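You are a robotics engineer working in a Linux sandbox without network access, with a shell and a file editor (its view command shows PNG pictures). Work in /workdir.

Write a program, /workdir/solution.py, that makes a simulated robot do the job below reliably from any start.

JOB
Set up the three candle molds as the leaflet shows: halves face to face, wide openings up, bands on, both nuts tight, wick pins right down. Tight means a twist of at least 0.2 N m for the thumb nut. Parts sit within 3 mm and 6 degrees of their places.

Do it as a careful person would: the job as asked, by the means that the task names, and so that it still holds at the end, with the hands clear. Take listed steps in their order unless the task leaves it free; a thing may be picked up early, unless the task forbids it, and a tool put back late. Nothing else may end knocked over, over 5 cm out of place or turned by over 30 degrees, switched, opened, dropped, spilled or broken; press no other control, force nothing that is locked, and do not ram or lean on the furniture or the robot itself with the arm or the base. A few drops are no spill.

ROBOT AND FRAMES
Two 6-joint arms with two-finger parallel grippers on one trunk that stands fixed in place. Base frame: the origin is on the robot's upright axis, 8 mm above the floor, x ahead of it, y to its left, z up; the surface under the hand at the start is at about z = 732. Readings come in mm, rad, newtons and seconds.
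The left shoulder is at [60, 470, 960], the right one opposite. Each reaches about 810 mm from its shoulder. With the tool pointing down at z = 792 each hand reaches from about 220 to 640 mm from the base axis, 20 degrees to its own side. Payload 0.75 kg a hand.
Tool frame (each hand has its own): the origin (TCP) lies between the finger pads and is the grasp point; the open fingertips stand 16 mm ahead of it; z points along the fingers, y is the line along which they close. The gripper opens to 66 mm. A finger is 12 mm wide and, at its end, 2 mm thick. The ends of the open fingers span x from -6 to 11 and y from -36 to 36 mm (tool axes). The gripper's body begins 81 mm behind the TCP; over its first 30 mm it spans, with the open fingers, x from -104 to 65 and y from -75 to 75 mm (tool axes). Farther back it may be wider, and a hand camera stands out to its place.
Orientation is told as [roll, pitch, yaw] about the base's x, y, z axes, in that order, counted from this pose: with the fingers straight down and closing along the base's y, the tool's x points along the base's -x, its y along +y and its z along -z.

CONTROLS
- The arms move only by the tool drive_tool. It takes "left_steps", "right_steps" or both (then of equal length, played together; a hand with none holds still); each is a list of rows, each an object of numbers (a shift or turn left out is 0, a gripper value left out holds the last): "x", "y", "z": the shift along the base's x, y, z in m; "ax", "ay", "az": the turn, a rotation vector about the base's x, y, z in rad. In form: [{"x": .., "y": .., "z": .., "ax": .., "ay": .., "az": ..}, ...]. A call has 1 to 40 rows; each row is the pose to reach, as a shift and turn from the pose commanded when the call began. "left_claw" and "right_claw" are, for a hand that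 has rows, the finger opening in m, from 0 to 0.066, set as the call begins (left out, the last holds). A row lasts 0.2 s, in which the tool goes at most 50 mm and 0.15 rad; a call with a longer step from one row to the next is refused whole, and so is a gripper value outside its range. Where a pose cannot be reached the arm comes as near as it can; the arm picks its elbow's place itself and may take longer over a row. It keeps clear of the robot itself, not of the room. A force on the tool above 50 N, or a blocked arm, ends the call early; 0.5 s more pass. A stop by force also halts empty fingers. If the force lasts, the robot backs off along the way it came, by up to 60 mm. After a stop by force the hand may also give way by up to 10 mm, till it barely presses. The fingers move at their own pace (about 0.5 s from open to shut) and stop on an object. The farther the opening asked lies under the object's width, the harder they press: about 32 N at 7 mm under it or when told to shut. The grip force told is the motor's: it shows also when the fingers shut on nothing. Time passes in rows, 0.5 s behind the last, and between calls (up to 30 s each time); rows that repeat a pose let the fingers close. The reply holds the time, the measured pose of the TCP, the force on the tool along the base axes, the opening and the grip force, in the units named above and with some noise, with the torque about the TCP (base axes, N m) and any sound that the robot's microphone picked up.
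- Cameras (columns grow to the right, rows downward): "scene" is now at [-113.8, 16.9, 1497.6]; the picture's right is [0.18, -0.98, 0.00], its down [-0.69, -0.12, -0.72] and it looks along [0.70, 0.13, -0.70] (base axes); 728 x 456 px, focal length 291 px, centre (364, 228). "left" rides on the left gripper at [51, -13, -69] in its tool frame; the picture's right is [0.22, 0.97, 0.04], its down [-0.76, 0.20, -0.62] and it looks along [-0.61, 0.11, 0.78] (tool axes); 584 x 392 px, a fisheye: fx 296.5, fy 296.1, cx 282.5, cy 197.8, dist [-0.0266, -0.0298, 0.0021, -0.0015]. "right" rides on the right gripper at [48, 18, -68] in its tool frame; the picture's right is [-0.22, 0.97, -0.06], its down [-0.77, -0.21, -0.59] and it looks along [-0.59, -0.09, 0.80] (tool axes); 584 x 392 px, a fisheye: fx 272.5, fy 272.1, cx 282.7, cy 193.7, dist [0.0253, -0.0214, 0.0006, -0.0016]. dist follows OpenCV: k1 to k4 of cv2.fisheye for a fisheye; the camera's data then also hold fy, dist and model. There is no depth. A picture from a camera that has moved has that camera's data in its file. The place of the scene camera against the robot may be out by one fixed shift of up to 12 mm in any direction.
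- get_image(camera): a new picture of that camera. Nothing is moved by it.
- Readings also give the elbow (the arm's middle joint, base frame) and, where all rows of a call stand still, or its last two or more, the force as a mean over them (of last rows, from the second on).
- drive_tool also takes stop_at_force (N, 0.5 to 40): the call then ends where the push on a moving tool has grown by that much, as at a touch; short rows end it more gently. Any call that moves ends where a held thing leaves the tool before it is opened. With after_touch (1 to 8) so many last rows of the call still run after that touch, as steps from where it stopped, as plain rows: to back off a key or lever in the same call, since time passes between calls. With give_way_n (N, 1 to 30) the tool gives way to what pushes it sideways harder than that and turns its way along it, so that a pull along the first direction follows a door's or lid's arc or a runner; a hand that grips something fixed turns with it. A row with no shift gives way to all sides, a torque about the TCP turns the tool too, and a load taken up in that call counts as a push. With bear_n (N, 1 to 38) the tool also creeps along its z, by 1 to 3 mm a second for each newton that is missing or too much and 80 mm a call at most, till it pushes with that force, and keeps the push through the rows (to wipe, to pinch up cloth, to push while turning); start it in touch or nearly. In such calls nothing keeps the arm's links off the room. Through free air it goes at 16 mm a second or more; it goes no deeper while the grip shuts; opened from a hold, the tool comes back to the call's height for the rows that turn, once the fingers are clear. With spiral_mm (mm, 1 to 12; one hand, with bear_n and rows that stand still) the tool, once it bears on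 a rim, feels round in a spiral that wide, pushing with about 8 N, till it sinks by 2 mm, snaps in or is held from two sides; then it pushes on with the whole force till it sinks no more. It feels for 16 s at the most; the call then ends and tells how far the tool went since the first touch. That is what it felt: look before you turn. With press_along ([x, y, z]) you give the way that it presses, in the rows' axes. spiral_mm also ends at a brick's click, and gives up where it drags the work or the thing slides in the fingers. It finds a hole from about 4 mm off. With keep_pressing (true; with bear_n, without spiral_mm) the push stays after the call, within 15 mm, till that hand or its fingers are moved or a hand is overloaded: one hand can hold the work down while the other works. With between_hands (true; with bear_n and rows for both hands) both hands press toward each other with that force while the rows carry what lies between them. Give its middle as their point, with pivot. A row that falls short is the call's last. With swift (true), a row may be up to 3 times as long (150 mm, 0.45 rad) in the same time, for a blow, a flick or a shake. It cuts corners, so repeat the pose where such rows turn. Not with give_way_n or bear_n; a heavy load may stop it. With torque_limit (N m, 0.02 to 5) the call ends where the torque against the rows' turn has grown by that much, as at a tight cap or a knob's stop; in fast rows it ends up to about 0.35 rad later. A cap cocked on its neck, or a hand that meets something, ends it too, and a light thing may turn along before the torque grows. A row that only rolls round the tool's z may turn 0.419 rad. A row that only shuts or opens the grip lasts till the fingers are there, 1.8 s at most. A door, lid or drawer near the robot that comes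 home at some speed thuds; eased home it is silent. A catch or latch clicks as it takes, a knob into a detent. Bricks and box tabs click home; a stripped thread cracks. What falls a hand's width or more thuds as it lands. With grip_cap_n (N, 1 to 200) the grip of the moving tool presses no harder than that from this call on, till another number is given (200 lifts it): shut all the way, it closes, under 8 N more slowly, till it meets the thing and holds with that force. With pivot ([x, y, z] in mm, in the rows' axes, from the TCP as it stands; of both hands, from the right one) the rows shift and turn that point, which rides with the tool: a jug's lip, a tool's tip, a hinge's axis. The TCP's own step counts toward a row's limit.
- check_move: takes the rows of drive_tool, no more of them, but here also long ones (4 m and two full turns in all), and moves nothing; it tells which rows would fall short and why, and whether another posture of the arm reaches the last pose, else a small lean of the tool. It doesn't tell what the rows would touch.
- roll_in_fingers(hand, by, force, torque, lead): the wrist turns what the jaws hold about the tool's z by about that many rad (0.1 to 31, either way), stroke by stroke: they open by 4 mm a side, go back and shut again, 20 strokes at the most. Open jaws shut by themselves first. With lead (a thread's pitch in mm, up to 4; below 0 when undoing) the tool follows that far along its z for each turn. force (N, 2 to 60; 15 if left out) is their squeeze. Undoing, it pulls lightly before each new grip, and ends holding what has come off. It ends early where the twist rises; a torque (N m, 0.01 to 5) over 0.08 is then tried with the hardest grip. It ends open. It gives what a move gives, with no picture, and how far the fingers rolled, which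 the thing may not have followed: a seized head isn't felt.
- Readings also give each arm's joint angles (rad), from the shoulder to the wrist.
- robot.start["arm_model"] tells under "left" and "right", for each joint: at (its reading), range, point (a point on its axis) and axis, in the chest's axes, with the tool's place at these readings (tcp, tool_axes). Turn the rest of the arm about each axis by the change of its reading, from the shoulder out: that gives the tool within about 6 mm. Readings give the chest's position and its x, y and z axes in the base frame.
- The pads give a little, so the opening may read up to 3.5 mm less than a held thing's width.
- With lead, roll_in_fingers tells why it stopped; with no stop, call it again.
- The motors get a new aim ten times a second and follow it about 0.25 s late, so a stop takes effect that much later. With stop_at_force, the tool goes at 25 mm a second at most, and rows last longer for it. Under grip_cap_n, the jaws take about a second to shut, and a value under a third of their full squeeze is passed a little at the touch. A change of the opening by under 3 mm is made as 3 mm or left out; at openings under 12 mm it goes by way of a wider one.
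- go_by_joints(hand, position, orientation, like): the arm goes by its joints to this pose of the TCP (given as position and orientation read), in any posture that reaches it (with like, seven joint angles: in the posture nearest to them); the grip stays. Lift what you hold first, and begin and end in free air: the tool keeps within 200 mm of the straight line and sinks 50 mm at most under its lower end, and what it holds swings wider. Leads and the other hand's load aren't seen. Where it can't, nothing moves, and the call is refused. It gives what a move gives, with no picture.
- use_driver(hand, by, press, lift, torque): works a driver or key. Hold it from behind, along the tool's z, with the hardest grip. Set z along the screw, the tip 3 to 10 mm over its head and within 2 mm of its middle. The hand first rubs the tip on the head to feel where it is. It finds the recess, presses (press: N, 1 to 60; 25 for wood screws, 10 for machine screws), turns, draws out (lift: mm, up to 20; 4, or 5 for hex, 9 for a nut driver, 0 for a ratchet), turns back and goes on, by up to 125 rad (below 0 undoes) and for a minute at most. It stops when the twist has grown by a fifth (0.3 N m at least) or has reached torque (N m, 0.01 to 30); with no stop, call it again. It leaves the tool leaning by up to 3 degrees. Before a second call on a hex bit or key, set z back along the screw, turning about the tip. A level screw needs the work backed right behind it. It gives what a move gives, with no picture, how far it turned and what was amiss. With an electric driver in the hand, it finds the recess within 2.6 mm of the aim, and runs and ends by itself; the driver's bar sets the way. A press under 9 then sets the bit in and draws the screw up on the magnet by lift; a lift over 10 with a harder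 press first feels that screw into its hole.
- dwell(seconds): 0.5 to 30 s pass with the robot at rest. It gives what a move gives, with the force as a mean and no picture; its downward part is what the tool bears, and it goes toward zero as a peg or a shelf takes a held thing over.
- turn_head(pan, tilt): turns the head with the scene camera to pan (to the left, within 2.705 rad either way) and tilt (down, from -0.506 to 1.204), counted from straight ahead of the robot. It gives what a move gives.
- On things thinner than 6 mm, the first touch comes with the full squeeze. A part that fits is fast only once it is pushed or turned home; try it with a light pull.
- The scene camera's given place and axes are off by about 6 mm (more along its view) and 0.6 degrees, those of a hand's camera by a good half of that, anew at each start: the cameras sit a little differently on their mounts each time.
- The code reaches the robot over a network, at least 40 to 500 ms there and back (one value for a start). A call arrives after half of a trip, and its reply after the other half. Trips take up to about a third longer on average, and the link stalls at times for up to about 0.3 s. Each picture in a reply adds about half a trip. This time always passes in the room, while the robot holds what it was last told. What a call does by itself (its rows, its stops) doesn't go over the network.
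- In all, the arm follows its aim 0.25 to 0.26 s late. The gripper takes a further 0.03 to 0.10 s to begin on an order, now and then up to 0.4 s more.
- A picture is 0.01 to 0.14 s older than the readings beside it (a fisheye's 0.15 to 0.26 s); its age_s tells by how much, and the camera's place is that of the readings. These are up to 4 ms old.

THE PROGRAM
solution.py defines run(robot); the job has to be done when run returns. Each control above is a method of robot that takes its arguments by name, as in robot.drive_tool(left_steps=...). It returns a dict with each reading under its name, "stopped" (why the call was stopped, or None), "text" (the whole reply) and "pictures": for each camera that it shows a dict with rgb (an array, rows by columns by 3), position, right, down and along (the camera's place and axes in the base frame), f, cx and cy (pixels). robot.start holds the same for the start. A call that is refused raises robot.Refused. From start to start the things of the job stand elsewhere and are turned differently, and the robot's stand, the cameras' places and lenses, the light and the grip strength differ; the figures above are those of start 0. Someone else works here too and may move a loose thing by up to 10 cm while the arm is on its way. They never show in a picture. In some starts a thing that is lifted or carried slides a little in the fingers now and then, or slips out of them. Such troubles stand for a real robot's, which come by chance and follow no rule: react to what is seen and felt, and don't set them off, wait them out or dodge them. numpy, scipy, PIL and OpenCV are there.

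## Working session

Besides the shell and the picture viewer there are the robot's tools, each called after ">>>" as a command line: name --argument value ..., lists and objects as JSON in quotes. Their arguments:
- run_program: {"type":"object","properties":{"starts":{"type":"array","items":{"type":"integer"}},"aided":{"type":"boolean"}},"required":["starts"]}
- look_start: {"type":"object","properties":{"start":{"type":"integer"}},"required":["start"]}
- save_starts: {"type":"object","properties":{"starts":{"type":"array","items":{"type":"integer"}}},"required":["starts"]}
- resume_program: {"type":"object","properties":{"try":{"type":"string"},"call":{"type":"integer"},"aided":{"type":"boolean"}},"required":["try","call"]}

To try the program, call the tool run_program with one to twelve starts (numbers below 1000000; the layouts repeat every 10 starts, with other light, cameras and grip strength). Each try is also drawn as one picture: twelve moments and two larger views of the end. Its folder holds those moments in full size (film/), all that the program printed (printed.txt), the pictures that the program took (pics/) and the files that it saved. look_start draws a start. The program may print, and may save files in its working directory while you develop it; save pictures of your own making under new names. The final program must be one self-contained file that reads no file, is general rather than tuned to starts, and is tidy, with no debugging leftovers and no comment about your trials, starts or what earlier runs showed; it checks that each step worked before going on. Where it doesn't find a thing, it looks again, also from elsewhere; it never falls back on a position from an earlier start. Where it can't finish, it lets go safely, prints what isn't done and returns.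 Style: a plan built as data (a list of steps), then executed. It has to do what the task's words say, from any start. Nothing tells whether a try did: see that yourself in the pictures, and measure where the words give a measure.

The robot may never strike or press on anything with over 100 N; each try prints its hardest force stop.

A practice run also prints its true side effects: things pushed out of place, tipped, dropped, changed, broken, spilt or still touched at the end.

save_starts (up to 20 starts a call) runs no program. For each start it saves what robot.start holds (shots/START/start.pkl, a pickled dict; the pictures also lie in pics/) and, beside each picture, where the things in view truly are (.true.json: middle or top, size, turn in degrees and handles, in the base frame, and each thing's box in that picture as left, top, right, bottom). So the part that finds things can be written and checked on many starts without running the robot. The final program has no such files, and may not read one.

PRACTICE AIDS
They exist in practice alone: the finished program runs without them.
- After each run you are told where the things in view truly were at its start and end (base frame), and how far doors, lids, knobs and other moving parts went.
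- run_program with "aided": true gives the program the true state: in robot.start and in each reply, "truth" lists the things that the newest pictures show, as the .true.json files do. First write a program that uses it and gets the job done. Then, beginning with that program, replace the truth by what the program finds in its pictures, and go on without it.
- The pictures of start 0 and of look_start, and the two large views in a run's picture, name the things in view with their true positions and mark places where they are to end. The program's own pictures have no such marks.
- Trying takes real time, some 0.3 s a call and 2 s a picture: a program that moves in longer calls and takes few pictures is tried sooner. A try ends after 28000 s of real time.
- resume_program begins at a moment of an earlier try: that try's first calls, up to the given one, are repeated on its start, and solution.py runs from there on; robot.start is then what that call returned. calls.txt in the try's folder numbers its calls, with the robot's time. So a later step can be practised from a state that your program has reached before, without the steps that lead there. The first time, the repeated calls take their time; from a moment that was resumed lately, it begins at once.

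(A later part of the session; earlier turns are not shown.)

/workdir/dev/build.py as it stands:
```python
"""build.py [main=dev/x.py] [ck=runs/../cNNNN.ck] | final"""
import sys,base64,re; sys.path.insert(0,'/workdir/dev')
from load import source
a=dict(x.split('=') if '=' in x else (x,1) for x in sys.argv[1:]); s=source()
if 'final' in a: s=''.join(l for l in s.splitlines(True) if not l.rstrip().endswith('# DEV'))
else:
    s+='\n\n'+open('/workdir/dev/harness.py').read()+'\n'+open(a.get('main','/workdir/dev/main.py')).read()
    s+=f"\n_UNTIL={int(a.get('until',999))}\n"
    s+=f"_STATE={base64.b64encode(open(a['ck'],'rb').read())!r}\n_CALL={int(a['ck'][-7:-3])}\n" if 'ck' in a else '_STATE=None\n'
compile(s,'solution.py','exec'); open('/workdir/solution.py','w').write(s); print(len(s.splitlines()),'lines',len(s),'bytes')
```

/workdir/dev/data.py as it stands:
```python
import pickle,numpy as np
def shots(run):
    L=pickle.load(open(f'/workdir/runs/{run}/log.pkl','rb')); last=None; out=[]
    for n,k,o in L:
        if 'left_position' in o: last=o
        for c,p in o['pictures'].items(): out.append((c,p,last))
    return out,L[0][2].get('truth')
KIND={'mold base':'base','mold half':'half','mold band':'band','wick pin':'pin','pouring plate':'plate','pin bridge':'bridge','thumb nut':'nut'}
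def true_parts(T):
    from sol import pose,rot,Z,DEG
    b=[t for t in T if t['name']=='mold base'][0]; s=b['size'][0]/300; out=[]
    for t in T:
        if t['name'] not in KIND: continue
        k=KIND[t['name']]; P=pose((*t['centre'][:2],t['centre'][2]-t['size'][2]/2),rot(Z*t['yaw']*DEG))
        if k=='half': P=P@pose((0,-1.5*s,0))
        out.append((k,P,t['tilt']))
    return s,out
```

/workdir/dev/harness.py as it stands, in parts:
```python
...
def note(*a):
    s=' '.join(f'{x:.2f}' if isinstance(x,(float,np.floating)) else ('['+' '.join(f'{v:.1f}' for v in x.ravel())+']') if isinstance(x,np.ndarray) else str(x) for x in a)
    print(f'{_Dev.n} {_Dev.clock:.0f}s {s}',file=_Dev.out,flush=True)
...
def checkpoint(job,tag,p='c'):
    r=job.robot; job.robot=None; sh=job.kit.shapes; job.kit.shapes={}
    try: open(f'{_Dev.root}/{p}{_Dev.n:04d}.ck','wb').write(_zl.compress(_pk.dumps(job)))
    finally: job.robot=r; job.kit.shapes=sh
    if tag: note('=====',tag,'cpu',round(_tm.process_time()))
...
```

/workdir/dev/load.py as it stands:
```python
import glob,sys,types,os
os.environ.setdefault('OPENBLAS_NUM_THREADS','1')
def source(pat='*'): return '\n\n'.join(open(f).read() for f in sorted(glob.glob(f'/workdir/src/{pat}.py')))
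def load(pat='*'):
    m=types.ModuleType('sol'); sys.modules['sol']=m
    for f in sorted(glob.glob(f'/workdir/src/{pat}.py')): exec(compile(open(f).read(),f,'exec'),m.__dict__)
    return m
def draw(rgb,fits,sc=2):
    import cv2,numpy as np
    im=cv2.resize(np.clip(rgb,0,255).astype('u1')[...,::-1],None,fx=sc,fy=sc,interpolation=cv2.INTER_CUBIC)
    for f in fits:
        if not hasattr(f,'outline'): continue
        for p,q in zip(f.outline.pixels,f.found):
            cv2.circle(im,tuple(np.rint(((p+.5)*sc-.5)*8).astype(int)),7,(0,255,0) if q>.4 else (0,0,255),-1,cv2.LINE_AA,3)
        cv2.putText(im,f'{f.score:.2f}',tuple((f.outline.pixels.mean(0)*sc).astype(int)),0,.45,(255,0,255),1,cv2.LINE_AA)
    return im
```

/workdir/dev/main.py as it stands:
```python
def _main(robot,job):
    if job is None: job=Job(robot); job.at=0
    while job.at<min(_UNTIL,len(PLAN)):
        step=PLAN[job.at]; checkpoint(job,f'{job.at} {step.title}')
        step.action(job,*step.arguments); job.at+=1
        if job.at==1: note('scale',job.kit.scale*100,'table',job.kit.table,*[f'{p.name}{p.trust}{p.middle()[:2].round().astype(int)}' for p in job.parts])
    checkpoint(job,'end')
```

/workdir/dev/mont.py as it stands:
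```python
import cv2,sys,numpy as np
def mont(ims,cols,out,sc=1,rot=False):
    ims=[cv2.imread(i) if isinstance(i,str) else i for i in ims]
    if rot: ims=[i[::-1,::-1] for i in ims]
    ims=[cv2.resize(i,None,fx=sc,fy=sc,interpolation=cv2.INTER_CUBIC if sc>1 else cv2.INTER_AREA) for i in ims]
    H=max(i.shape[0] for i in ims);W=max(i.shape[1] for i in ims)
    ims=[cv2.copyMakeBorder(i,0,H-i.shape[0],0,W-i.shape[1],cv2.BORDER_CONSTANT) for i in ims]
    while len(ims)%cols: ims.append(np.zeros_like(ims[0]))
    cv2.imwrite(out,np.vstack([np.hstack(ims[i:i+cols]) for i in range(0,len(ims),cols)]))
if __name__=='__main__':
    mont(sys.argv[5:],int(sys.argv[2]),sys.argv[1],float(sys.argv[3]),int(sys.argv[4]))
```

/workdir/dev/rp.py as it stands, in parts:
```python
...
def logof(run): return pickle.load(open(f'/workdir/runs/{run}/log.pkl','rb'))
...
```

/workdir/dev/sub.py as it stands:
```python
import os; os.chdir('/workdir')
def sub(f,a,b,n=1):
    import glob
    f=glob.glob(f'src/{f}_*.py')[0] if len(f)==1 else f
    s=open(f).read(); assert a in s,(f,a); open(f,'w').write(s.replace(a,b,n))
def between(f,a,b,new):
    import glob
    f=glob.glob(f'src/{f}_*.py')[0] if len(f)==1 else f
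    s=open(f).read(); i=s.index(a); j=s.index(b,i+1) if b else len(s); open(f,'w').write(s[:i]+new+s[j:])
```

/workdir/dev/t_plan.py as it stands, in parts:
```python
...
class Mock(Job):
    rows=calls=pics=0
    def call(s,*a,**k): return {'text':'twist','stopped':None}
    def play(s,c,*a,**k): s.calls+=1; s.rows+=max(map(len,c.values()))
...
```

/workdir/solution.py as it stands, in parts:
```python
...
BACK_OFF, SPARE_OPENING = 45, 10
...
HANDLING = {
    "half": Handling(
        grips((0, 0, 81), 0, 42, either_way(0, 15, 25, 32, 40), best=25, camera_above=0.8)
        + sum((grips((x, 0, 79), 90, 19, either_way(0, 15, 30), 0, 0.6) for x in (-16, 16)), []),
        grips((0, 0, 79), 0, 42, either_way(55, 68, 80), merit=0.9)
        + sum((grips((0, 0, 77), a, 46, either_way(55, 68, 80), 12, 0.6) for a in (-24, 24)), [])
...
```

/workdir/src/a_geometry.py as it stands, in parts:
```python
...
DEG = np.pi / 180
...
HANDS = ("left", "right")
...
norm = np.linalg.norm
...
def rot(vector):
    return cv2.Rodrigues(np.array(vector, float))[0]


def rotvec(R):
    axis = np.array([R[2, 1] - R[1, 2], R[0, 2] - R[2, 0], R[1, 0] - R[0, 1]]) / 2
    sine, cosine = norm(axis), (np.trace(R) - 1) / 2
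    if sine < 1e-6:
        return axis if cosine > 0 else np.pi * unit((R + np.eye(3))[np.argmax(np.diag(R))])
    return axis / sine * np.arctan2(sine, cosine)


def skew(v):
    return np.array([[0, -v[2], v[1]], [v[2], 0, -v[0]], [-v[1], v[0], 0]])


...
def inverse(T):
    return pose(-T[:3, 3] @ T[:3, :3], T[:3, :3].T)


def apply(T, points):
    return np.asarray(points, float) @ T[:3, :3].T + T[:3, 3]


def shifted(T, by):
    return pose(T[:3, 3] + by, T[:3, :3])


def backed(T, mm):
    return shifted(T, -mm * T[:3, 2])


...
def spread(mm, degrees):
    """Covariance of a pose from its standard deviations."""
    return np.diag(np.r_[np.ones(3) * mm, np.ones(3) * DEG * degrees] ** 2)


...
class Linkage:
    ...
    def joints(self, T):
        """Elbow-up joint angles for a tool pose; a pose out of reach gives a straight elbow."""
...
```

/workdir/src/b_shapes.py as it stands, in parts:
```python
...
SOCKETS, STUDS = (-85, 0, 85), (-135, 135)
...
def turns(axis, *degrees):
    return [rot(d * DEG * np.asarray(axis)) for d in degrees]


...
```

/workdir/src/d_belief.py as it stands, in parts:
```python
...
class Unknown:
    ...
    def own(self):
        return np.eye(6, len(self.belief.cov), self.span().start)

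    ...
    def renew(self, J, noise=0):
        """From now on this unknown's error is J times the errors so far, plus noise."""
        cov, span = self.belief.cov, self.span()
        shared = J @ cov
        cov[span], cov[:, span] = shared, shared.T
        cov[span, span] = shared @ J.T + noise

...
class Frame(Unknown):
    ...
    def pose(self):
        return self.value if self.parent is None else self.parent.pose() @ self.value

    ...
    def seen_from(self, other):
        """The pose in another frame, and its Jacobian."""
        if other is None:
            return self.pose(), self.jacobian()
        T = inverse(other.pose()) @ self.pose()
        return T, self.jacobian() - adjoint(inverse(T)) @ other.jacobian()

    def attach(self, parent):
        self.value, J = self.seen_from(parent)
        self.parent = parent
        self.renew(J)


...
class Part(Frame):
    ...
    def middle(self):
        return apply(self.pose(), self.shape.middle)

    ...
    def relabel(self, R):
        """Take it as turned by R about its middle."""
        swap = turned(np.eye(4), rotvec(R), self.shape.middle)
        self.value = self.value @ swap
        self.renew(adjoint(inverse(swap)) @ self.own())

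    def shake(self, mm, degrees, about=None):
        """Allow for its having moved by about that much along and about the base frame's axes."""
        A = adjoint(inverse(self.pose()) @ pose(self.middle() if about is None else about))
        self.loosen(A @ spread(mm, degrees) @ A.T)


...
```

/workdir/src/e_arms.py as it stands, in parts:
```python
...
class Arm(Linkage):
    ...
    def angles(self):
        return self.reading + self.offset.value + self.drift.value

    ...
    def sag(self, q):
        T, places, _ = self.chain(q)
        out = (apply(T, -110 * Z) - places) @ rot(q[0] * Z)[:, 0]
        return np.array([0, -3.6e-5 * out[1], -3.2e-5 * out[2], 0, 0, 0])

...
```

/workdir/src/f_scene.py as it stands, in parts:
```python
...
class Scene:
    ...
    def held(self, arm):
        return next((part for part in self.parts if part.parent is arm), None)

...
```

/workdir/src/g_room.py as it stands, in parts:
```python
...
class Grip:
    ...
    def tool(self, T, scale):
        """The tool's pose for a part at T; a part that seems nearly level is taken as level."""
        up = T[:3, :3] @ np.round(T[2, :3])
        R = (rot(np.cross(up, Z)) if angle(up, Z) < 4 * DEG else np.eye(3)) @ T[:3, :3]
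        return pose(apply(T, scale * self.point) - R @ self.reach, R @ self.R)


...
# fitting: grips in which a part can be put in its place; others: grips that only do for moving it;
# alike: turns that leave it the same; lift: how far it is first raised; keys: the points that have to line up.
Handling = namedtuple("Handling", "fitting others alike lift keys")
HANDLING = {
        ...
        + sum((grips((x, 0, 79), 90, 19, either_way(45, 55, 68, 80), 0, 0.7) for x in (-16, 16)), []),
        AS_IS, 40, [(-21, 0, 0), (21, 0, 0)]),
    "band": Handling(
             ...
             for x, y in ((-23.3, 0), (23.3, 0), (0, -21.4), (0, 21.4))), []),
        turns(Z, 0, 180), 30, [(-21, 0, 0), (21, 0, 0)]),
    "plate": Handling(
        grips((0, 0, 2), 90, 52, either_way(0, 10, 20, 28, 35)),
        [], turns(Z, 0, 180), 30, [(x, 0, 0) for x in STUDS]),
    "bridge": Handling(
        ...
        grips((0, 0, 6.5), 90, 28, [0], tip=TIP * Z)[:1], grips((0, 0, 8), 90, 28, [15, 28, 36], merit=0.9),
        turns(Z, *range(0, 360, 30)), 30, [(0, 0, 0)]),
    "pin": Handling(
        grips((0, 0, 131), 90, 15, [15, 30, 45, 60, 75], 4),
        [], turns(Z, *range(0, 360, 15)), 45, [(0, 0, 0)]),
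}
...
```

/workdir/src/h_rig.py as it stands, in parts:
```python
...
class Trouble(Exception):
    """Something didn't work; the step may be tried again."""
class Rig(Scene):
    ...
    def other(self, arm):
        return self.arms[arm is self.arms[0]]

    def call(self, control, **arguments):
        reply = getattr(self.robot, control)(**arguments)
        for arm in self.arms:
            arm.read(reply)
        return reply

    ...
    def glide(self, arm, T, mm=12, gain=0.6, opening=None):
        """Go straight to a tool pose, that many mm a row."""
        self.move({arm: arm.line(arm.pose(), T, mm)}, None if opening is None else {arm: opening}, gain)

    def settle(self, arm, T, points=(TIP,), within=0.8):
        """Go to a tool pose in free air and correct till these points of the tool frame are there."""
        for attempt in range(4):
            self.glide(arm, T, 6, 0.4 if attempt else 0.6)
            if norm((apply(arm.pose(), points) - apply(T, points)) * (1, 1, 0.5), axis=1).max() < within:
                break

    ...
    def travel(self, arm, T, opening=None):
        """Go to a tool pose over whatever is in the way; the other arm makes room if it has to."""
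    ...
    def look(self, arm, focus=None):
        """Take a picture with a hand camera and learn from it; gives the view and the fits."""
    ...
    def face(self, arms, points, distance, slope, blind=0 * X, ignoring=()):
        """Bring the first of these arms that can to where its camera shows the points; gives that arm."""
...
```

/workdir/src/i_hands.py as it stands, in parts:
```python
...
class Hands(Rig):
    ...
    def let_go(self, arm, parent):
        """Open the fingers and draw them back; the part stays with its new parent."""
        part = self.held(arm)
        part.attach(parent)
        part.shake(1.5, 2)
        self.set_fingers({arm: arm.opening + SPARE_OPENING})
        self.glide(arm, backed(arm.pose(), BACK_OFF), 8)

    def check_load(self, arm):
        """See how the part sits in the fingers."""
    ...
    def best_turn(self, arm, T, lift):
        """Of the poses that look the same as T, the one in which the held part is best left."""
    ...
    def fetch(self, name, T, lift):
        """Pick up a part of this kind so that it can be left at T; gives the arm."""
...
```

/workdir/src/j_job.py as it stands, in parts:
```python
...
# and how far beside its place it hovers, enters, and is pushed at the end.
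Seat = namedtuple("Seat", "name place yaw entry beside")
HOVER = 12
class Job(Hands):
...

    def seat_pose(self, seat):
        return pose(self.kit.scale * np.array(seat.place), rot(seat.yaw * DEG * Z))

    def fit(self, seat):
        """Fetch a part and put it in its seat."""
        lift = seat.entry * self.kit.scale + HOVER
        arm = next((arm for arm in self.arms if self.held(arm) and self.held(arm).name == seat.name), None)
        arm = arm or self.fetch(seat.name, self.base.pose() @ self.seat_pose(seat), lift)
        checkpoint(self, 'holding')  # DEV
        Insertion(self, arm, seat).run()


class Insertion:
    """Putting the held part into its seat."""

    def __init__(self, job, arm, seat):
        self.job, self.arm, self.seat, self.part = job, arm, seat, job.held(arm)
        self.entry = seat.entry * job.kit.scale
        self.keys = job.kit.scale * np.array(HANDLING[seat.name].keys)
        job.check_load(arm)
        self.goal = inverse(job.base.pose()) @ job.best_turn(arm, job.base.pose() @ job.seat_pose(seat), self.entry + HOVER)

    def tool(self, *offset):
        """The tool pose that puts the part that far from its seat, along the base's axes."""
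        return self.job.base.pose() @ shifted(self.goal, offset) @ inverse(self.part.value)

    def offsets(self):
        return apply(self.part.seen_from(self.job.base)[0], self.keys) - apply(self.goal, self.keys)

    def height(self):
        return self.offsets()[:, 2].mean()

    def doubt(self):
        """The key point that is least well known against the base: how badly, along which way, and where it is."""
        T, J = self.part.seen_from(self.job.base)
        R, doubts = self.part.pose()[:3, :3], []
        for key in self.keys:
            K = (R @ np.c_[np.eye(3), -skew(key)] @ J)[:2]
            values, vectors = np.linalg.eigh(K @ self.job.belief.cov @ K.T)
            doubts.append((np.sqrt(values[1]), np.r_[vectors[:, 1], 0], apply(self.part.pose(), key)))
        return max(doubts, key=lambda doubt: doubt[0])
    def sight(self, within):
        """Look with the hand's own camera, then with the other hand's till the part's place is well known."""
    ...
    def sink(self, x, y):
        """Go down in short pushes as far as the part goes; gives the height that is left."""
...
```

```bash
cd /workdir && cat > dev/x_nut.py <<'E'
def _main(robot,job):
    seat=Seat('nut',(135,0,132),0,16,(0,0,0))
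    arm=job.fetch('nut', job.base.pose()@job.seat_pose(seat), 28)
    checkpoint(job,'holding')
    ins=Insertion(job,arm,seat); part=ins.part; other=job.other(arm)
    job.travel(arm, ins.tool(0,0,ins.entry+HOVER))
    ins.sight(0.3)
    job.settle(arm, ins.tool(0,0,ins.entry+4), apply(part.value, ins.keys))
    note('settled',ins.offsets(),arm.reading)
    ins.sink(0,0)
    job.look(other,part); job.look(arm,part); note('set',ins.offsets())
    checkpoint(job,'set')
    for i in range(3):
        if i==0: part.attach(job.base)
        r=job.call('roll_in_fingers',hand=arm.side,by=6.28,force=15,torque=0.3,lead=1.25)
        part.shake((1,1,3),2)
        job.look(other,part); job.look(arm,part)
        note('rolled',ins.offsets(),'tool',(inverse(job.base.pose()@ins.goal)@arm.pose())[:3,3],arm.reading,arm.opening,r['stopped'],[k for k in r if not k.startswith(('left','right'))])
    checkpoint(job,'end')
E
python3 dev/build.py main=dev/x_nut.py ck=runs/013_start0/c0409.ck
```

```text
1955 lines 301072 bytes
```

>>> resume_program --try "013_start0" --call 409

```text
start 0: the program ran to its end; ended at 1210 s after 33 calls; force stops 0; side effects: none; picture: runs/014_start0/film.png
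truly, at the start (base frame, mm): mold base middle [582.0, 75.0, 803.0], turned -92.0 degrees; mold half middle [728.0, 307.0, 775.0], turned -81.0 degrees; mold half middle [488.0, 536.0, 775.0], turned 11.0 degrees; mold half middle [490.0, 269.0, 775.0], turned -49.0 degrees; mold half middle [728.0, 394.0, 775.0], turned -105.0 degrees; mold half middle [416.0, 403.0, 775.0], turned -94.0 degrees; mold half middle [429.0, 338.0, 775.0], turned -24.0 degrees; mold band middle [528.0, -135.0, 747.0], turned 62.0 degrees; wick pin middle [608.0, -167.0, 806.0], turned -91.0 degrees; mold band middle [529.0, -225.0, 747.0], turned -69.0 degrees; wick pin middle [631.0, -218.0, 806.0], turned -80.0 degrees; mold band middle [500.0, -392.0, 739.0], turned 105.0 degrees; wick pin middle [640.0, -274.0, 806.0], turned -100.0 degrees; pouring plate middle [440.0, 36.0, 757.0], turned 85.0 degrees; pin bridge middle [372.0, 61.0, 752.0], turned 84.0 degrees; thumb nut middle [424.0, -155.0, 739.0], turned 19.0 degrees
truly, at the end (base frame, mm): mold base middle [261.0, 17.0, 803.0], turned -89.0 degrees; mold half middle [251.0, -65.0, 783.0], turned 90.0 degrees; mold half middle [272.0, -65.0, 783.0], turned -90.0 degrees; mold half middle [272.0, 17.0, 783.0], turned -89.0 degrees; mold half middle [250.0, 16.0, 783.0], turned 91.0 degrees; mold half middle [250.0, 98.0, 783.0], turned 91.0 degrees; mold half middle [271.0, 98.0, 783.0], turned -89.0 degrees; mold band middle [260.0, 17.0, 810.0], turned 91.0 degrees; wick pin middle [608.0, -167.0, 806.0], turned -91.0 degrees; mold band middle [260.0, 99.0, 810.0], turned 91.0 degrees; wick pin middle [630.0, -218.0, 806.0], turned -80.0 degrees; mold band middle [261.0, -65.0, 810.0], turned -90.0 degrees; wick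 pin middle [641.0, -277.0, 806.0], turned -100.0 degrees; pouring plate middle [261.0, 16.0, 830.0], turned -89.0 degrees; pin bridge middle [261.0, 17.0, 846.0], turned -89.0 degrees; thumb nut middle [424.0, -155.0, 739.0], turned 19.0 degrees
```

```bash
cd /workdir && cut -c1-500 runs/014_start0/trace.txt; ls runs/014_start0 | grep '^o'; cat runs/014_start0/printed.txt | head; ls runs/014_start0
```

```text
412 1049s   look right
412 1049s   turns nut 0.97
412 1049s pick nut [298.4 -266.5 736.8] right rating 1.00 lean 0.00 width 26.86 camera below
414 1056s   look right *nut:0.86/1
417 1062s   width 24.50 of 26.86
418 1064s ===== holding cpu 2
419 1064s   look right *nut:0.93/2
421 1070s   look right *nut:0.84/1
421 1070s   doubt 0.72 [0.3 1.0] at [-1.3 -0.1 28.2]
424 1081s   look left base:0.73/2 *nut:0.96/2 band:0.43/5 pin:0.54/0 band:0.36/3
424 1081s   doubt 0.54 [0.0 1.0] at [-2.0 0.1 29.4]
426 1084s   look left base:0.72/6 *nut:0.82/1 band:0.47/4 band:0.50/3
426 1084s   doubt 0.51 [-0.5 0.9] at [-2.0 0.3 29.4]
428 1092s   look left base:0.59/10 *nut:0.93/0
429 1094s settled [0.3 0.6 18.9] [1.1 0.3 1.8 -0.0 1.1 2.4]
430 1096s   sink [-0.0 -0.3 8.2]
431 1097s   sink [-0.4 -0.0 8.0]
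432 1097s   look left base:0.54/14 *nut:0.84/1 band:0.51/6
433 1097s   look right *nut:0.87/7 pin:0.55/1
433 1097s set [0.0 -0.1 7.9]
433 1097s ===== set cpu 5
434 1128s TEXT fingers rolled: 6.283 | strokes: 3
435 1128s   look left base:0.51/15 *nut:0.96/1
436 1128s   look right *nut:0.80/2
436 1128s rolled [0.6 -0.4 6.8] tool [0.6 0.1 26.5] [1.1 0.3 1.8 -0.0 1.0 2.4] 38.10 None ['stopped', 'text', 'clock', 'chest position', 'chest axes', 'head pan, tilt', 'fingers rolled', 'strokes', 'pictures']
437 1158s TEXT fingers rolled: 6.283 | strokes: 3
438 1158s   look left base:0.55/8 *nut:0.95/0 band:0.55/2
439 1158s   look right *nut:0.83/1
439 1158s rolled [0.6 -0.4 5.5] tool [1.7 -0.7 23.2] [1.1 0.3 1.8 -0.0 1.0 2.4] 38.10 None ['stopped', 'text', 'clock', 'chest position', 'chest axes', 'head pan, tilt', 'fingers rolled', 'strokes', 'pictures']
440 1209s TEXT fingers rolled: 6.283 | strokes: 3
441 1209s   look left base:0.48/10 *nut:0.99/0
442 1209s   look right *nut:0.81/1
442 1209s rolled [0.8 -0.4 4.3] tool [1.6 0.1 28.3] [1.1 0.3 1.8 -0.0 1.0 2.3] 65.70 None ['stopped', 'text', 'clock', 'chest position', 'chest axes', 'head pan, tilt', 'fingers rolled', 'strokes', 'pictures']
442 1209s ===== end cpu 6
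o0412.jpg
o0414.jpg
o0419.jpg
o0421.jpg
o0424.jpg
o0426.jpg
o0428.jpg
o0432.jpg
o0433.jpg
o0435.jpg
o0436.jpg
o0438.jpg
o0439.jpg
o0441.jpg
o0442.jpg
c0418.ck
c0433.ck
c0442.ck
calls.txt
film
film.png
l0412.ck
l0414.ck
l0419.ck
l0421.ck
l0424.ck
l0426.ck
l0428.ck
l0432.ck
l0433.ck
l0435.ck
l0436.ck
l0438.ck
l0439.ck
l0441.ck
l0442.ck
log.pkl
o0412.jpg
o0414.jpg
o0419.jpg
o0421.jpg
o0424.jpg
o0426.jpg
o0428.jpg
o0432.jpg
o0433.jpg
o0435.jpg
o0436.jpg
o0438.jpg
o0439.jpg
o0441.jpg
o0442.jpg
pics
printed.txt
solution.py
trace.txt
```

```bash
cd /workdir && python3 dev/mont.py v/a.jpg 3 0.5 0 runs/014_start0/o04{21,24,28,32,35,36,39,41,42}.jpg && python3 - <<'E'
import sys; sys.path.insert(0,'dev')
from rp import *
for name,k,r,n in logof('014_start0'):
    if n in (431,434,437,440): print(n,name,r['text'].replace('\n',' | ')[200:900])
E
```

```text
431 drive_tool _grip_force: 0.1 | left_joint angles: [0.749, 0.248, 0.0, 1.649, 0.831, 0.99, -2.672] | left_elbow: [156.1, 380.8, 1236.0] | right_position: [260.1, -104.3, 887.7] | right_orientation: [0.054, 0.031, -1.314] | right_ft_force: [-5.3, -10.2, 21.7] | right_ft_torque: [-0.26, 0.19, 0.02] | right_gripper_width: 24.2 | right_grip_force: 32.3 | right_joint angles: [1.079, 0.286, 0.0, 1.785, -0.021, 1.011, 2.403] | right_elbow: [126.9, -345.1, 1231.0] | right joints allow a turn about the tool's z of: [0.524, -5.411] | chest position: [-0.3, -0.3, 960.0] | chest axes: [[1.0, 0.0, 0.0003], [0.0, 1.0, 0.0002], [-0.0003, -0.0002, 1.0]] | head pan, tilt: [0.099, 0.85]
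434 roll_in_fingers .09] | left_gripper_width: 66.0 | left_grip_force: 0.1 | left_joint angles: [0.749, 0.248, 0.0, 1.649, 0.831, 0.99, -2.674] | left_elbow: [156.1, 380.8, 1236.0] | right_position: [258.4, -105.7, 886.1] | right_orientation: [0.035, 0.009, -1.301] | right_ft_force: [-0.8, -2.4, 0.0] | right_mean force: [-0.86, -1.6, -1.34] | right_ft_torque: [0.08, -0.05, 0.01] | right_gripper_width: 38.1 | right_grip_force: 0.0 | right_joint angles: [1.082, 0.298, 0.0, 1.77, -0.023, 1.042, 2.393] | right_elbow: [128.0, -342.0, 1229.0] | chest position: [-0.0, -0.1, 960.0] | chest axes: [[1.0, 0.0, 0.0], [0.0, 1.0, 0.0], [0.0, 0.0, 1.0]] | head pan, tilt: [0.099, 0.85] | fingers rolled: 6.283 | strokes: 3
437 roll_in_fingers .08] | left_gripper_width: 66.0 | left_grip_force: 0.1 | left_joint angles: [0.749, 0.248, 0.0, 1.649, 0.831, 0.99, -2.674] | left_elbow: [156.1, 380.8, 1236.0] | right_position: [257.7, -106.9, 882.8] | right_orientation: [0.035, 0.005, -1.281] | right_ft_force: [1.1, 1.1, 0.5] | right_mean force: [1.05, 2.23, 0.65] | right_ft_torque: [-0.09, 0.03, 0.0] | right_gripper_width: 38.1 | right_grip_force: 0.1 | right_joint angles: [1.082, 0.302, 0.0, 1.778, -0.024, 1.033, 2.375] | right_elbow: [128.9, -341.0, 1229.0] | chest position: [-0.0, -0.1, 960.0] | chest axes: [[1.0, 0.0, 0.0], [0.0, 1.0, 0.0], [0.0, 0.0, 1.0]] | head pan, tilt: [0.099, 0.85] | fingers rolled: 6.283 | strokes: 3
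440 roll_in_fingers .08] | left_gripper_width: 66.0 | left_grip_force: 0.1 | left_joint angles: [0.749, 0.248, 0.0, 1.649, 0.831, 0.99, -2.674] | left_elbow: [156.1, 380.8, 1236.0] | right_position: [258.4, -106.8, 888.0] | right_orientation: [0.033, 0.006, -1.25] | right_ft_force: [0.6, 0.8, -0.5] | right_mean force: [0.76, 2.0, -0.39] | right_ft_torque: [0.01, -0.08, 0.0] | right_gripper_width: 65.7 | right_grip_force: 0.1 | right_joint angles: [1.08, 0.295, 0.0, 1.77, -0.023, 1.049, 2.339] | right_elbow: [128.0, -342.9, 1230.1] | chest position: [-0.0, -0.1, 960.0] | chest axes: [[1.0, 0.0, 0.0], [0.0, 1.0, 0.0], [0.0, 0.0, 1.0]] | head pan, tilt: [0.099, 0.85] | fingers rolled: 6.283 | strokes: 3
```

View /workdir/v/a.jpg

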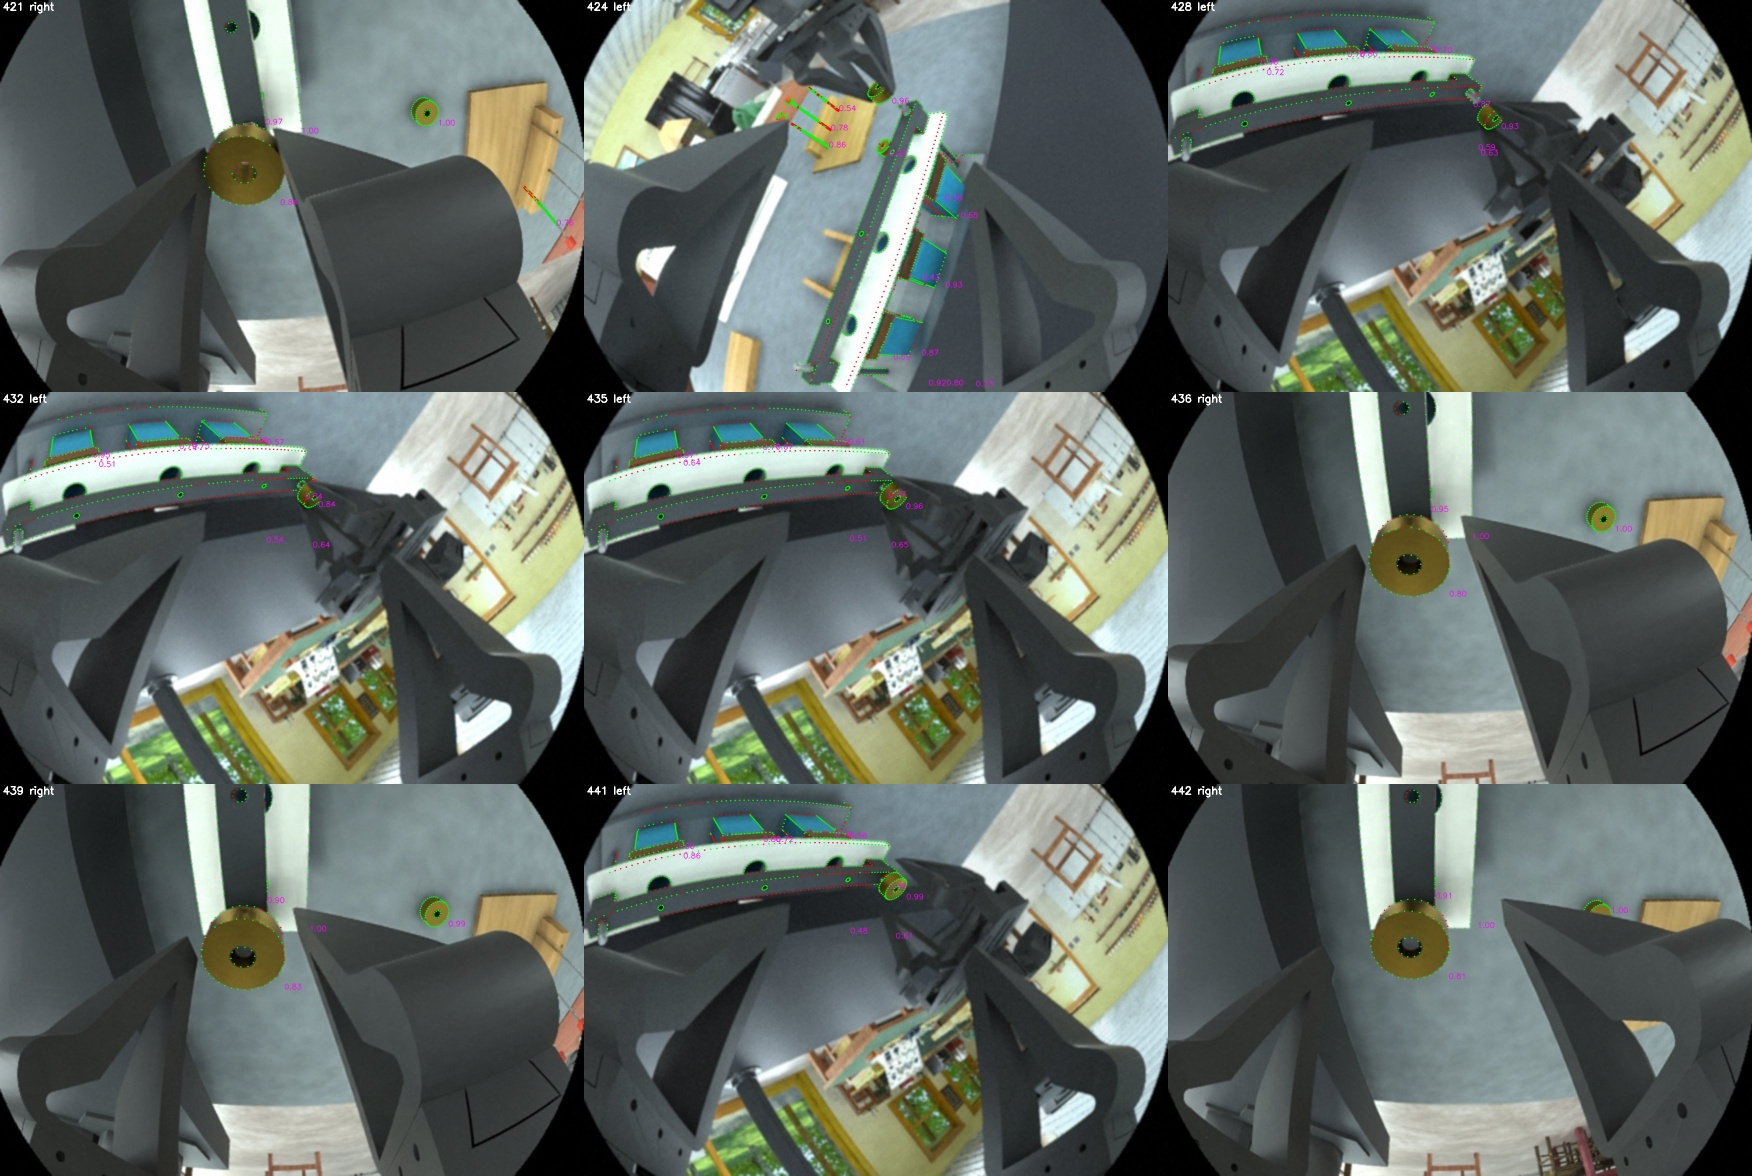

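```bash
cd /workdir && python3 - <<'E'
import sys; sys.path.insert(0,'dev')
from sub import *
between('j','    def seat_pose(self, seat):',None,'''    def seat_pose(self, seat):
        return pose(self.kit.scale * np.array(seat.place), rot(seat.yaw * DEG * Z))

    def seated(self, name=None):
        return [part for part in self.parts if part.seat and name in (None, part.name)]

    def allow_for_play(self):
        """The base may have been nudged, and each part may lie anywhere within the play of its seat."""
        self.base.shake((1, 1, 0.1), (0.02, 0.02, 0.3), self.base.pose()[:3, 3])
        for part in self.seated():
            part.value = self.seat_pose(part.seat)
            part.renew(0 * part.own(), spread(*HANDLING[part.name].play))

    def fit(self, method, seat):
        """Fetch a part and put it in its seat."""
        lift = seat.entry * self.kit.scale + HOVER
        arm = next((arm for arm in self.arms if self.held(arm) and self.held(arm).name == seat.name), None)
        arm = arm or self.fetch(seat.name, self.base.pose() @ self.seat_pose(seat), lift)
        checkpoint(self, 'holding')  # DEV
        method(self, arm, seat).run()


class Insertion:
    """Putting the held part into its seat. Places are told from the seat, along the axes of the part that guides it."""

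    GUIDE, SURE, DEEP, PECKS = "base", 0.6, 3, 12

    def __init__(self, job, arm, seat):
        self.job, self.arm, self.seat, self.part = job, arm, seat, job.held(arm)
        self.entry = seat.entry * job.kit.scale
        self.keys = job.kit.scale * np.array(HANDLING[seat.name].keys)
        self.guide = (job.seated(self.GUIDE) + [job.base])[0]
        job.check_load(arm)
        job.allow_for_play()
        goal = job.base.pose() @ job.seat_pose(seat)
        self.part.relabel((inverse(job.best_turn(arm, goal, self.entry + HOVER)) @ goal)[:3, :3])
        self.goal = inverse(self.guide.pose()) @ goal

    def tool(self, *offset):
        """The tool pose that puts the part that far from its seat."""
        return self.guide.pose() @ shifted(self.goal, offset) @ inverse(self.part.value)

    def offsets(self):
        return apply(self.part.seen_from(self.guide)[0], self.keys) - apply(self.goal, self.keys)

    def height(self):
        return self.offsets()[:, 2].mean()

    def doubt(self):
        """The key point that is least well known against the guide: how badly, along which way, and where it is."""
        T, J = self.part.seen_from(self.guide)
        R, doubts = self.part.pose()[:3, :3], []
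        for key in self.keys:
            K = (R @ np.c_[np.eye(3), -skew(key)] @ J)[:2]
            values, vectors = np.linalg.eigh(K @ self.job.belief.cov @ K.T)
            doubts.append((np.sqrt(values[1]), np.r_[vectors[:, 1], 0], apply(self.part.pose(), key)))
        return max(doubts, key=lambda doubt: doubt[0])

    def sight(self, within):
        """Look with the hand's own camera, then with the other hand's till the part's place is well known."""
        job, other = self.job, self.job.other(self.arm)
        job.check_load(self.arm)
        for _ in range(2):
            doubt, blind, key = self.doubt()
            note('  doubt', doubt, blind[:2], 'at', self.offsets())  # DEV
            points = key - HOVER / 2 * Z + np.array([(0, 0, 5), (0, 0, -3)])
            if doubt < within or not job.face([other], points, 170, 30, blind, [self.part]):
                break
            job.look(other, self.part)

    def sink(self, x, y):
        """Go down in short pushes as far as the part goes; gives the height that is left."""
        while True:
            height = min(self.height(), self.entry)
            push = 6 if height > self.entry - 4 else 12
            self.job.glide(self.arm, self.tool(x, y, max(height - push, -4)), push / 3, gain=0)
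            note('  sink', self.offsets())  # DEV
            if self.height() > height - 3 or self.height() < 2:
                return self.height()

    def enter(self):
        """Aim and go down; where the part lands on a rim, lift it and aim again."""
        job, arm, part = self.job, self.arm, self.part
        hover, aside, _ = self.seat.beside
        job.travel(arm, self.tool(0, hover, self.entry + HOVER))
        for attempt in range(self.PECKS):
            if attempt % 2 == 0:
                self.sight(self.SURE)
            x, y = job.random.normal(0, min(0.1 * attempt, 0.6), 2)
            job.settle(arm, self.tool(x, y + aside, self.entry + 4), apply(part.value, self.keys))
            note('  settled', self.offsets(), 'attempt', attempt + 1)  # DEV
            if self.sink(x, y + aside) < self.DEEP:
                return
            job.glide(arm, self.tool(x, y + aside, self.entry + 6), 4)
            part.shake(0.3, 1, arm.pose()[:3, 3])
        raise Trouble(f"the {part.name} doesn't go in")

    def finish(self):
        job, arm = self.job, self.arm
        _, aside, home = self.seat.beside
        if home != aside:
            job.glide(arm, self.tool(0, aside, 3), 2, gain=0)
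            job.glide(arm, self.tool(0, home, 3), 2, gain=0)
        job.glide(arm, self.tool(0, home, -4), 2, gain=0)
        note('  home', self.offsets())  # DEV
        job.let_go(arm, job.base)

    def run(self):
        job, part = self.job, self.part
        self.enter()
        checkpoint(job, 'entered')  # DEV
        self.finish()
        part.seat = self.seat
        job.look(self.arm, part)
        note('  released', self.offsets(), rotvec((inverse(job.seat_pose(self.seat)) @ part.value)[:3, :3]) / DEG)  # DEV


class NutInsertion(Insertion):
    """The nut slides half way on; from there it is screwed down and tightened."""

    DEEP, PITCH, TORQUE = 12, 1.25, 0.35

    def finish(self):
        job, arm, part = self.job, self.arm, self.part
        grip = inverse(self.tool(0, 0, 0)) @ self.guide.pose() @ self.goal
        part.attach(job.base)
        for turn in range(12):
            reply = job.call("roll_in_fingers", hand=arm.side, by=2 * np.pi, force=15, torque=self.TORQUE, lead=self.PITCH)
            arm.command = arm.reading + arm.sag(arm.reading) + arm.trim
            part.value = shifted(part.value, -self.PITCH * reply["fingers rolled"] / (2 * np.pi) * Z)
            part.shake((0.2, 0.2, 1), 0.5)
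            job.base.shake((1, 1, 0.1), (0.02, 0.02, 0.5), part.middle())
            job.look(arm, part)
            note('  rolled', self.offsets(), 'tool', (inverse(part.pose()) @ arm.pose())[:3, 3], arm.opening, reply['stopped'])  # DEV
            if reply["fingers rolled"] < 6.2:
                break
            T = min((HANDLING["nut"].fitting[0].tool(part.pose() @ pose(R=R), job.kit.scale) for R in HANDLING["nut"].alike),
                    key=lambda T: norm(arm.joints(T) - arm.angles()))
            job.settle(arm, T)
        checkpoint(job, 'tight')  # DEV
        job.glide(arm, backed(arm.pose(), BACK_OFF), 8)


class PinInsertion(Insertion):
    GUIDE, SURE, DEEP, PECKS = "bridge", 0.5, 40, 20


Step = namedtuple("Step", "title action arguments")
MOLDS = list(zip(("left", "middle", "right"), SOCKETS))
PLAN = [
    Step("find the parts", Job.survey, ()),
    Step("bring the base within reach", Job.bring_base, ()),
    *(Step(f"stand the {mold} rear half in the base", Job.fit, (Insertion, Seat("half", (x, 9.8, 8), 0, 12, (-7, -7, 3))))
      for mold, x in MOLDS),
    *(Step(f"stand the {mold} front half against it", Job.fit, (Insertion, Seat("half", (x, -9.5, 8), 180, 12, (-10, 0, 0))))
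      for mold, x in MOLDS),
    *(Step(f"slide the {mold} band on", Job.fit, (Insertion, Seat("band", (x, 0, 74), 0, 24))) for mold, x in MOLDS),
    Step("lay the pouring plate over the studs", Job.fit, (Insertion, Seat("plate", (0, 0, 98), 0, 50))),
    Step("set the pin bridge on the plate", Job.fit, (Insertion, Seat("bridge", (0, 0, 106), 0, 42))),
    *(Step(f"screw the {side} nut tight", Job.fit, (NutInsertion, Seat("nut", (x, 0, 132), 0, 16)))
      for side, x in zip(HANDS, STUDS)),
    *(Step(f"push the {mold} wick pin right down", Job.fit, (PinInsertion, Seat("pin", (x, 0, 8), 0, 124)))
      for mold, x in MOLDS),
]
''')
sub('j','"name place yaw entry beside")','"name place yaw entry beside", defaults=[(0, 0, 0)])')
sub('g','"fitting others alike lift keys")','"fitting others alike lift keys play")')
sub('g','keys: the points that have to line up.','keys: the points that have to line up;\n# play: how far (mm, degrees) it may lie from the middle of its seat.')
sub('g','AS_IS, 40, [(-21, 0, 0), (21, 0, 0)]),','AS_IS, 40, [(-21, 0, 0), (21, 0, 0)], ((0.5, 0.4, 0.3), (0.5, 0.4, 0.7))),')
sub('g','turns(Z, 0, 180), 30, [(-21, 0, 0), (21, 0, 0)]),','turns(Z, 0, 180), 30, [(-21, 0, 0), (21, 0, 0)], ((0.9, 0.8, 0.4), 1)),')
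sub('g','[], turns(Z, 0, 180), 30, [(x, 0, 0) for x in STUDS]),','[], turns(Z, 0, 180), 30, [(x, 0, 0) for x in STUDS], (0.4, (0.4, 0.1, 0.15))),',2)
sub('g','30, [(0, 0, 0)]),','30, [(0, 0, 0)], (0.3, 1)),')
sub('g','45, [(0, 0, 0)]),','45, [(0, 0, 0)], (0.5, 0.4)),')
E
cat > dev/main.py <<'E'
def _main(robot,job):
    if job is None: job=Job(robot); job.at=0
    for job.at in (_STEPS or range(job.at,min(_UNTIL,len(PLAN)))):
        step=PLAN[job.at]; checkpoint(job,f'{job.at} {step.title}')
        step.action(job,*step.arguments)
        if job.at==0: note('scale',job.kit.scale*100,'table',job.kit.table,*[f'{p.name}{p.trust}{p.middle()[:2].round().astype(int)}' for p in job.parts])
    job.at+=1; checkpoint(job,'end')
E
sed -i "s|^    s+=f\"\\\\n_UNTIL|    s+=f\"\\\\n_STEPS=[{a.get('steps','')}]\"\n&|" dev/build.py; cat dev/build.py | tail -5; python3 dev/t_plan.py 0 1 2 3 4 5 7 8 9; python3 dev/build.py ck=runs/013_start0/c0409.ck steps=17,14
```

```text
    s+='\n\n'+open('/workdir/dev/harness.py').read()+'\n'+open(a.get('main','/workdir/dev/main.py')).read()
    s+=f"\n_STEPS=[{a.get('steps','')}]"
    s+=f"\n_UNTIL={int(a.get('until',999))}\n"
    s+=f"_STATE={base64.b64encode(open(a['ck'],'rb').read())!r}\n_CALL={int(a['ck'][-7:-3])}\n" if 'ck' in a else '_STATE=None\n'
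compile(s,'solution.py','exec'); open('/workdir/solution.py','w').write(s); print(len(s.splitlines()),'lines',len(s),'bytes')
2005 lines 303615 bytesTraceback (most recent call last):
  File "/workdir/dev/t_plan.py", line 54, in <module>
    try: step.action(j,*step.arguments)
         ~~~~~~~~~~~^^^^^^^^^^^^^^^^^^^
  File "/workdir/src/j_job.py", line 169, in fit
    method(self, arm, seat).run()
    ~~~~~~~~~~~~~~~~~~~~~~~~~~~^^
  File "/workdir/src/j_job.py", line 261, in run
    self.finish()
    ~~~~~~~~~~~^^
  File "/workdir/src/j_job.py", line 279, in finish
    part.value = shifted(part.value, -self.PITCH * reply["fingers rolled"] / (2 * np.pi) * Z)
                                                   ~~~~~^^^^^^^^^^^^^^^^^^
KeyError: 'fingers rolled'
```

```bash
cd /workdir && sed -i "s/return {'text':'twist','stopped':None}/return {'text':'twist','stopped':None,'fingers rolled':1}/" dev/t_plan.py && (python3 dev/t_plan.py 0 1 2 3 4 5 7 8 9 > v/plan.txt 2>&1 &) ; echo
```

```text
(no output)
```

>>> resume_program --try "013_start0" --call 409

```text
start 0: the program ran to its end; ended at 1413 s after 74 calls; force stops 0; side effects: none; picture: runs/015_start0/film.png
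truly, at the start (base frame, mm): mold base middle [582.0, 75.0, 803.0], turned -92.0 degrees; mold half middle [728.0, 307.0, 775.0], turned -81.0 degrees; mold half middle [488.0, 536.0, 775.0], turned 11.0 degrees; mold half middle [490.0, 269.0, 775.0], turned -49.0 degrees; mold half middle [728.0, 394.0, 775.0], turned -105.0 degrees; mold half middle [416.0, 403.0, 775.0], turned -94.0 degrees; mold half middle [429.0, 338.0, 775.0], turned -24.0 degrees; mold band middle [528.0, -135.0, 747.0], turned 62.0 degrees; wick pin middle [608.0, -167.0, 806.0], turned -91.0 degrees; mold band middle [529.0, -225.0, 747.0], turned -69.0 degrees; wick pin middle [631.0, -218.0, 806.0], turned -80.0 degrees; mold band middle [500.0, -392.0, 739.0], turned 105.0 degrees; wick pin middle [640.0, -274.0, 806.0], turned -100.0 degrees; pouring plate middle [440.0, 36.0, 757.0], turned 85.0 degrees; pin bridge middle [372.0, 61.0, 752.0], turned 84.0 degrees; thumb nut middle [424.0, -155.0, 739.0], turned 19.0 degrees
truly, at the end (base frame, mm): mold base middle [260.0, 17.0, 803.0], turned -90.0 degrees; mold half middle [250.0, -65.0, 783.0], turned 90.0 degrees; mold half middle [271.0, -65.0, 783.0], turned -90.0 degrees; mold half middle [271.0, 17.0, 783.0], turned -90.0 degrees; mold half middle [249.0, 17.0, 783.0], turned 90.0 degrees; mold half middle [249.0, 98.0, 783.0], turned 90.0 degrees; mold half middle [271.0, 98.0, 783.0], turned -90.0 degrees; mold band middle [260.0, 17.0, 810.0], turned 90.0 degrees; wick pin middle [262.0, -64.0, 808.0], turned 21.0 degrees; mold band middle [261.0, 99.0, 810.0], turned 90.0 degrees; wick pin middle [630.0, -218.0, 806.0], turned -80.0 degrees; mold band middle [260.0, -64.0, 810.0], turned -90.0 degrees; wick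 pin middle [641.0, -277.0, 806.0], turned -100.0 degrees; pouring plate middle [260.0, 16.0, 830.0], turned -90.0 degrees; pin bridge middle [260.0, 16.0, 846.0], turned -90.0 degrees; thumb nut middle [424.0, -155.0, 739.0], turned 19.0 degrees
```

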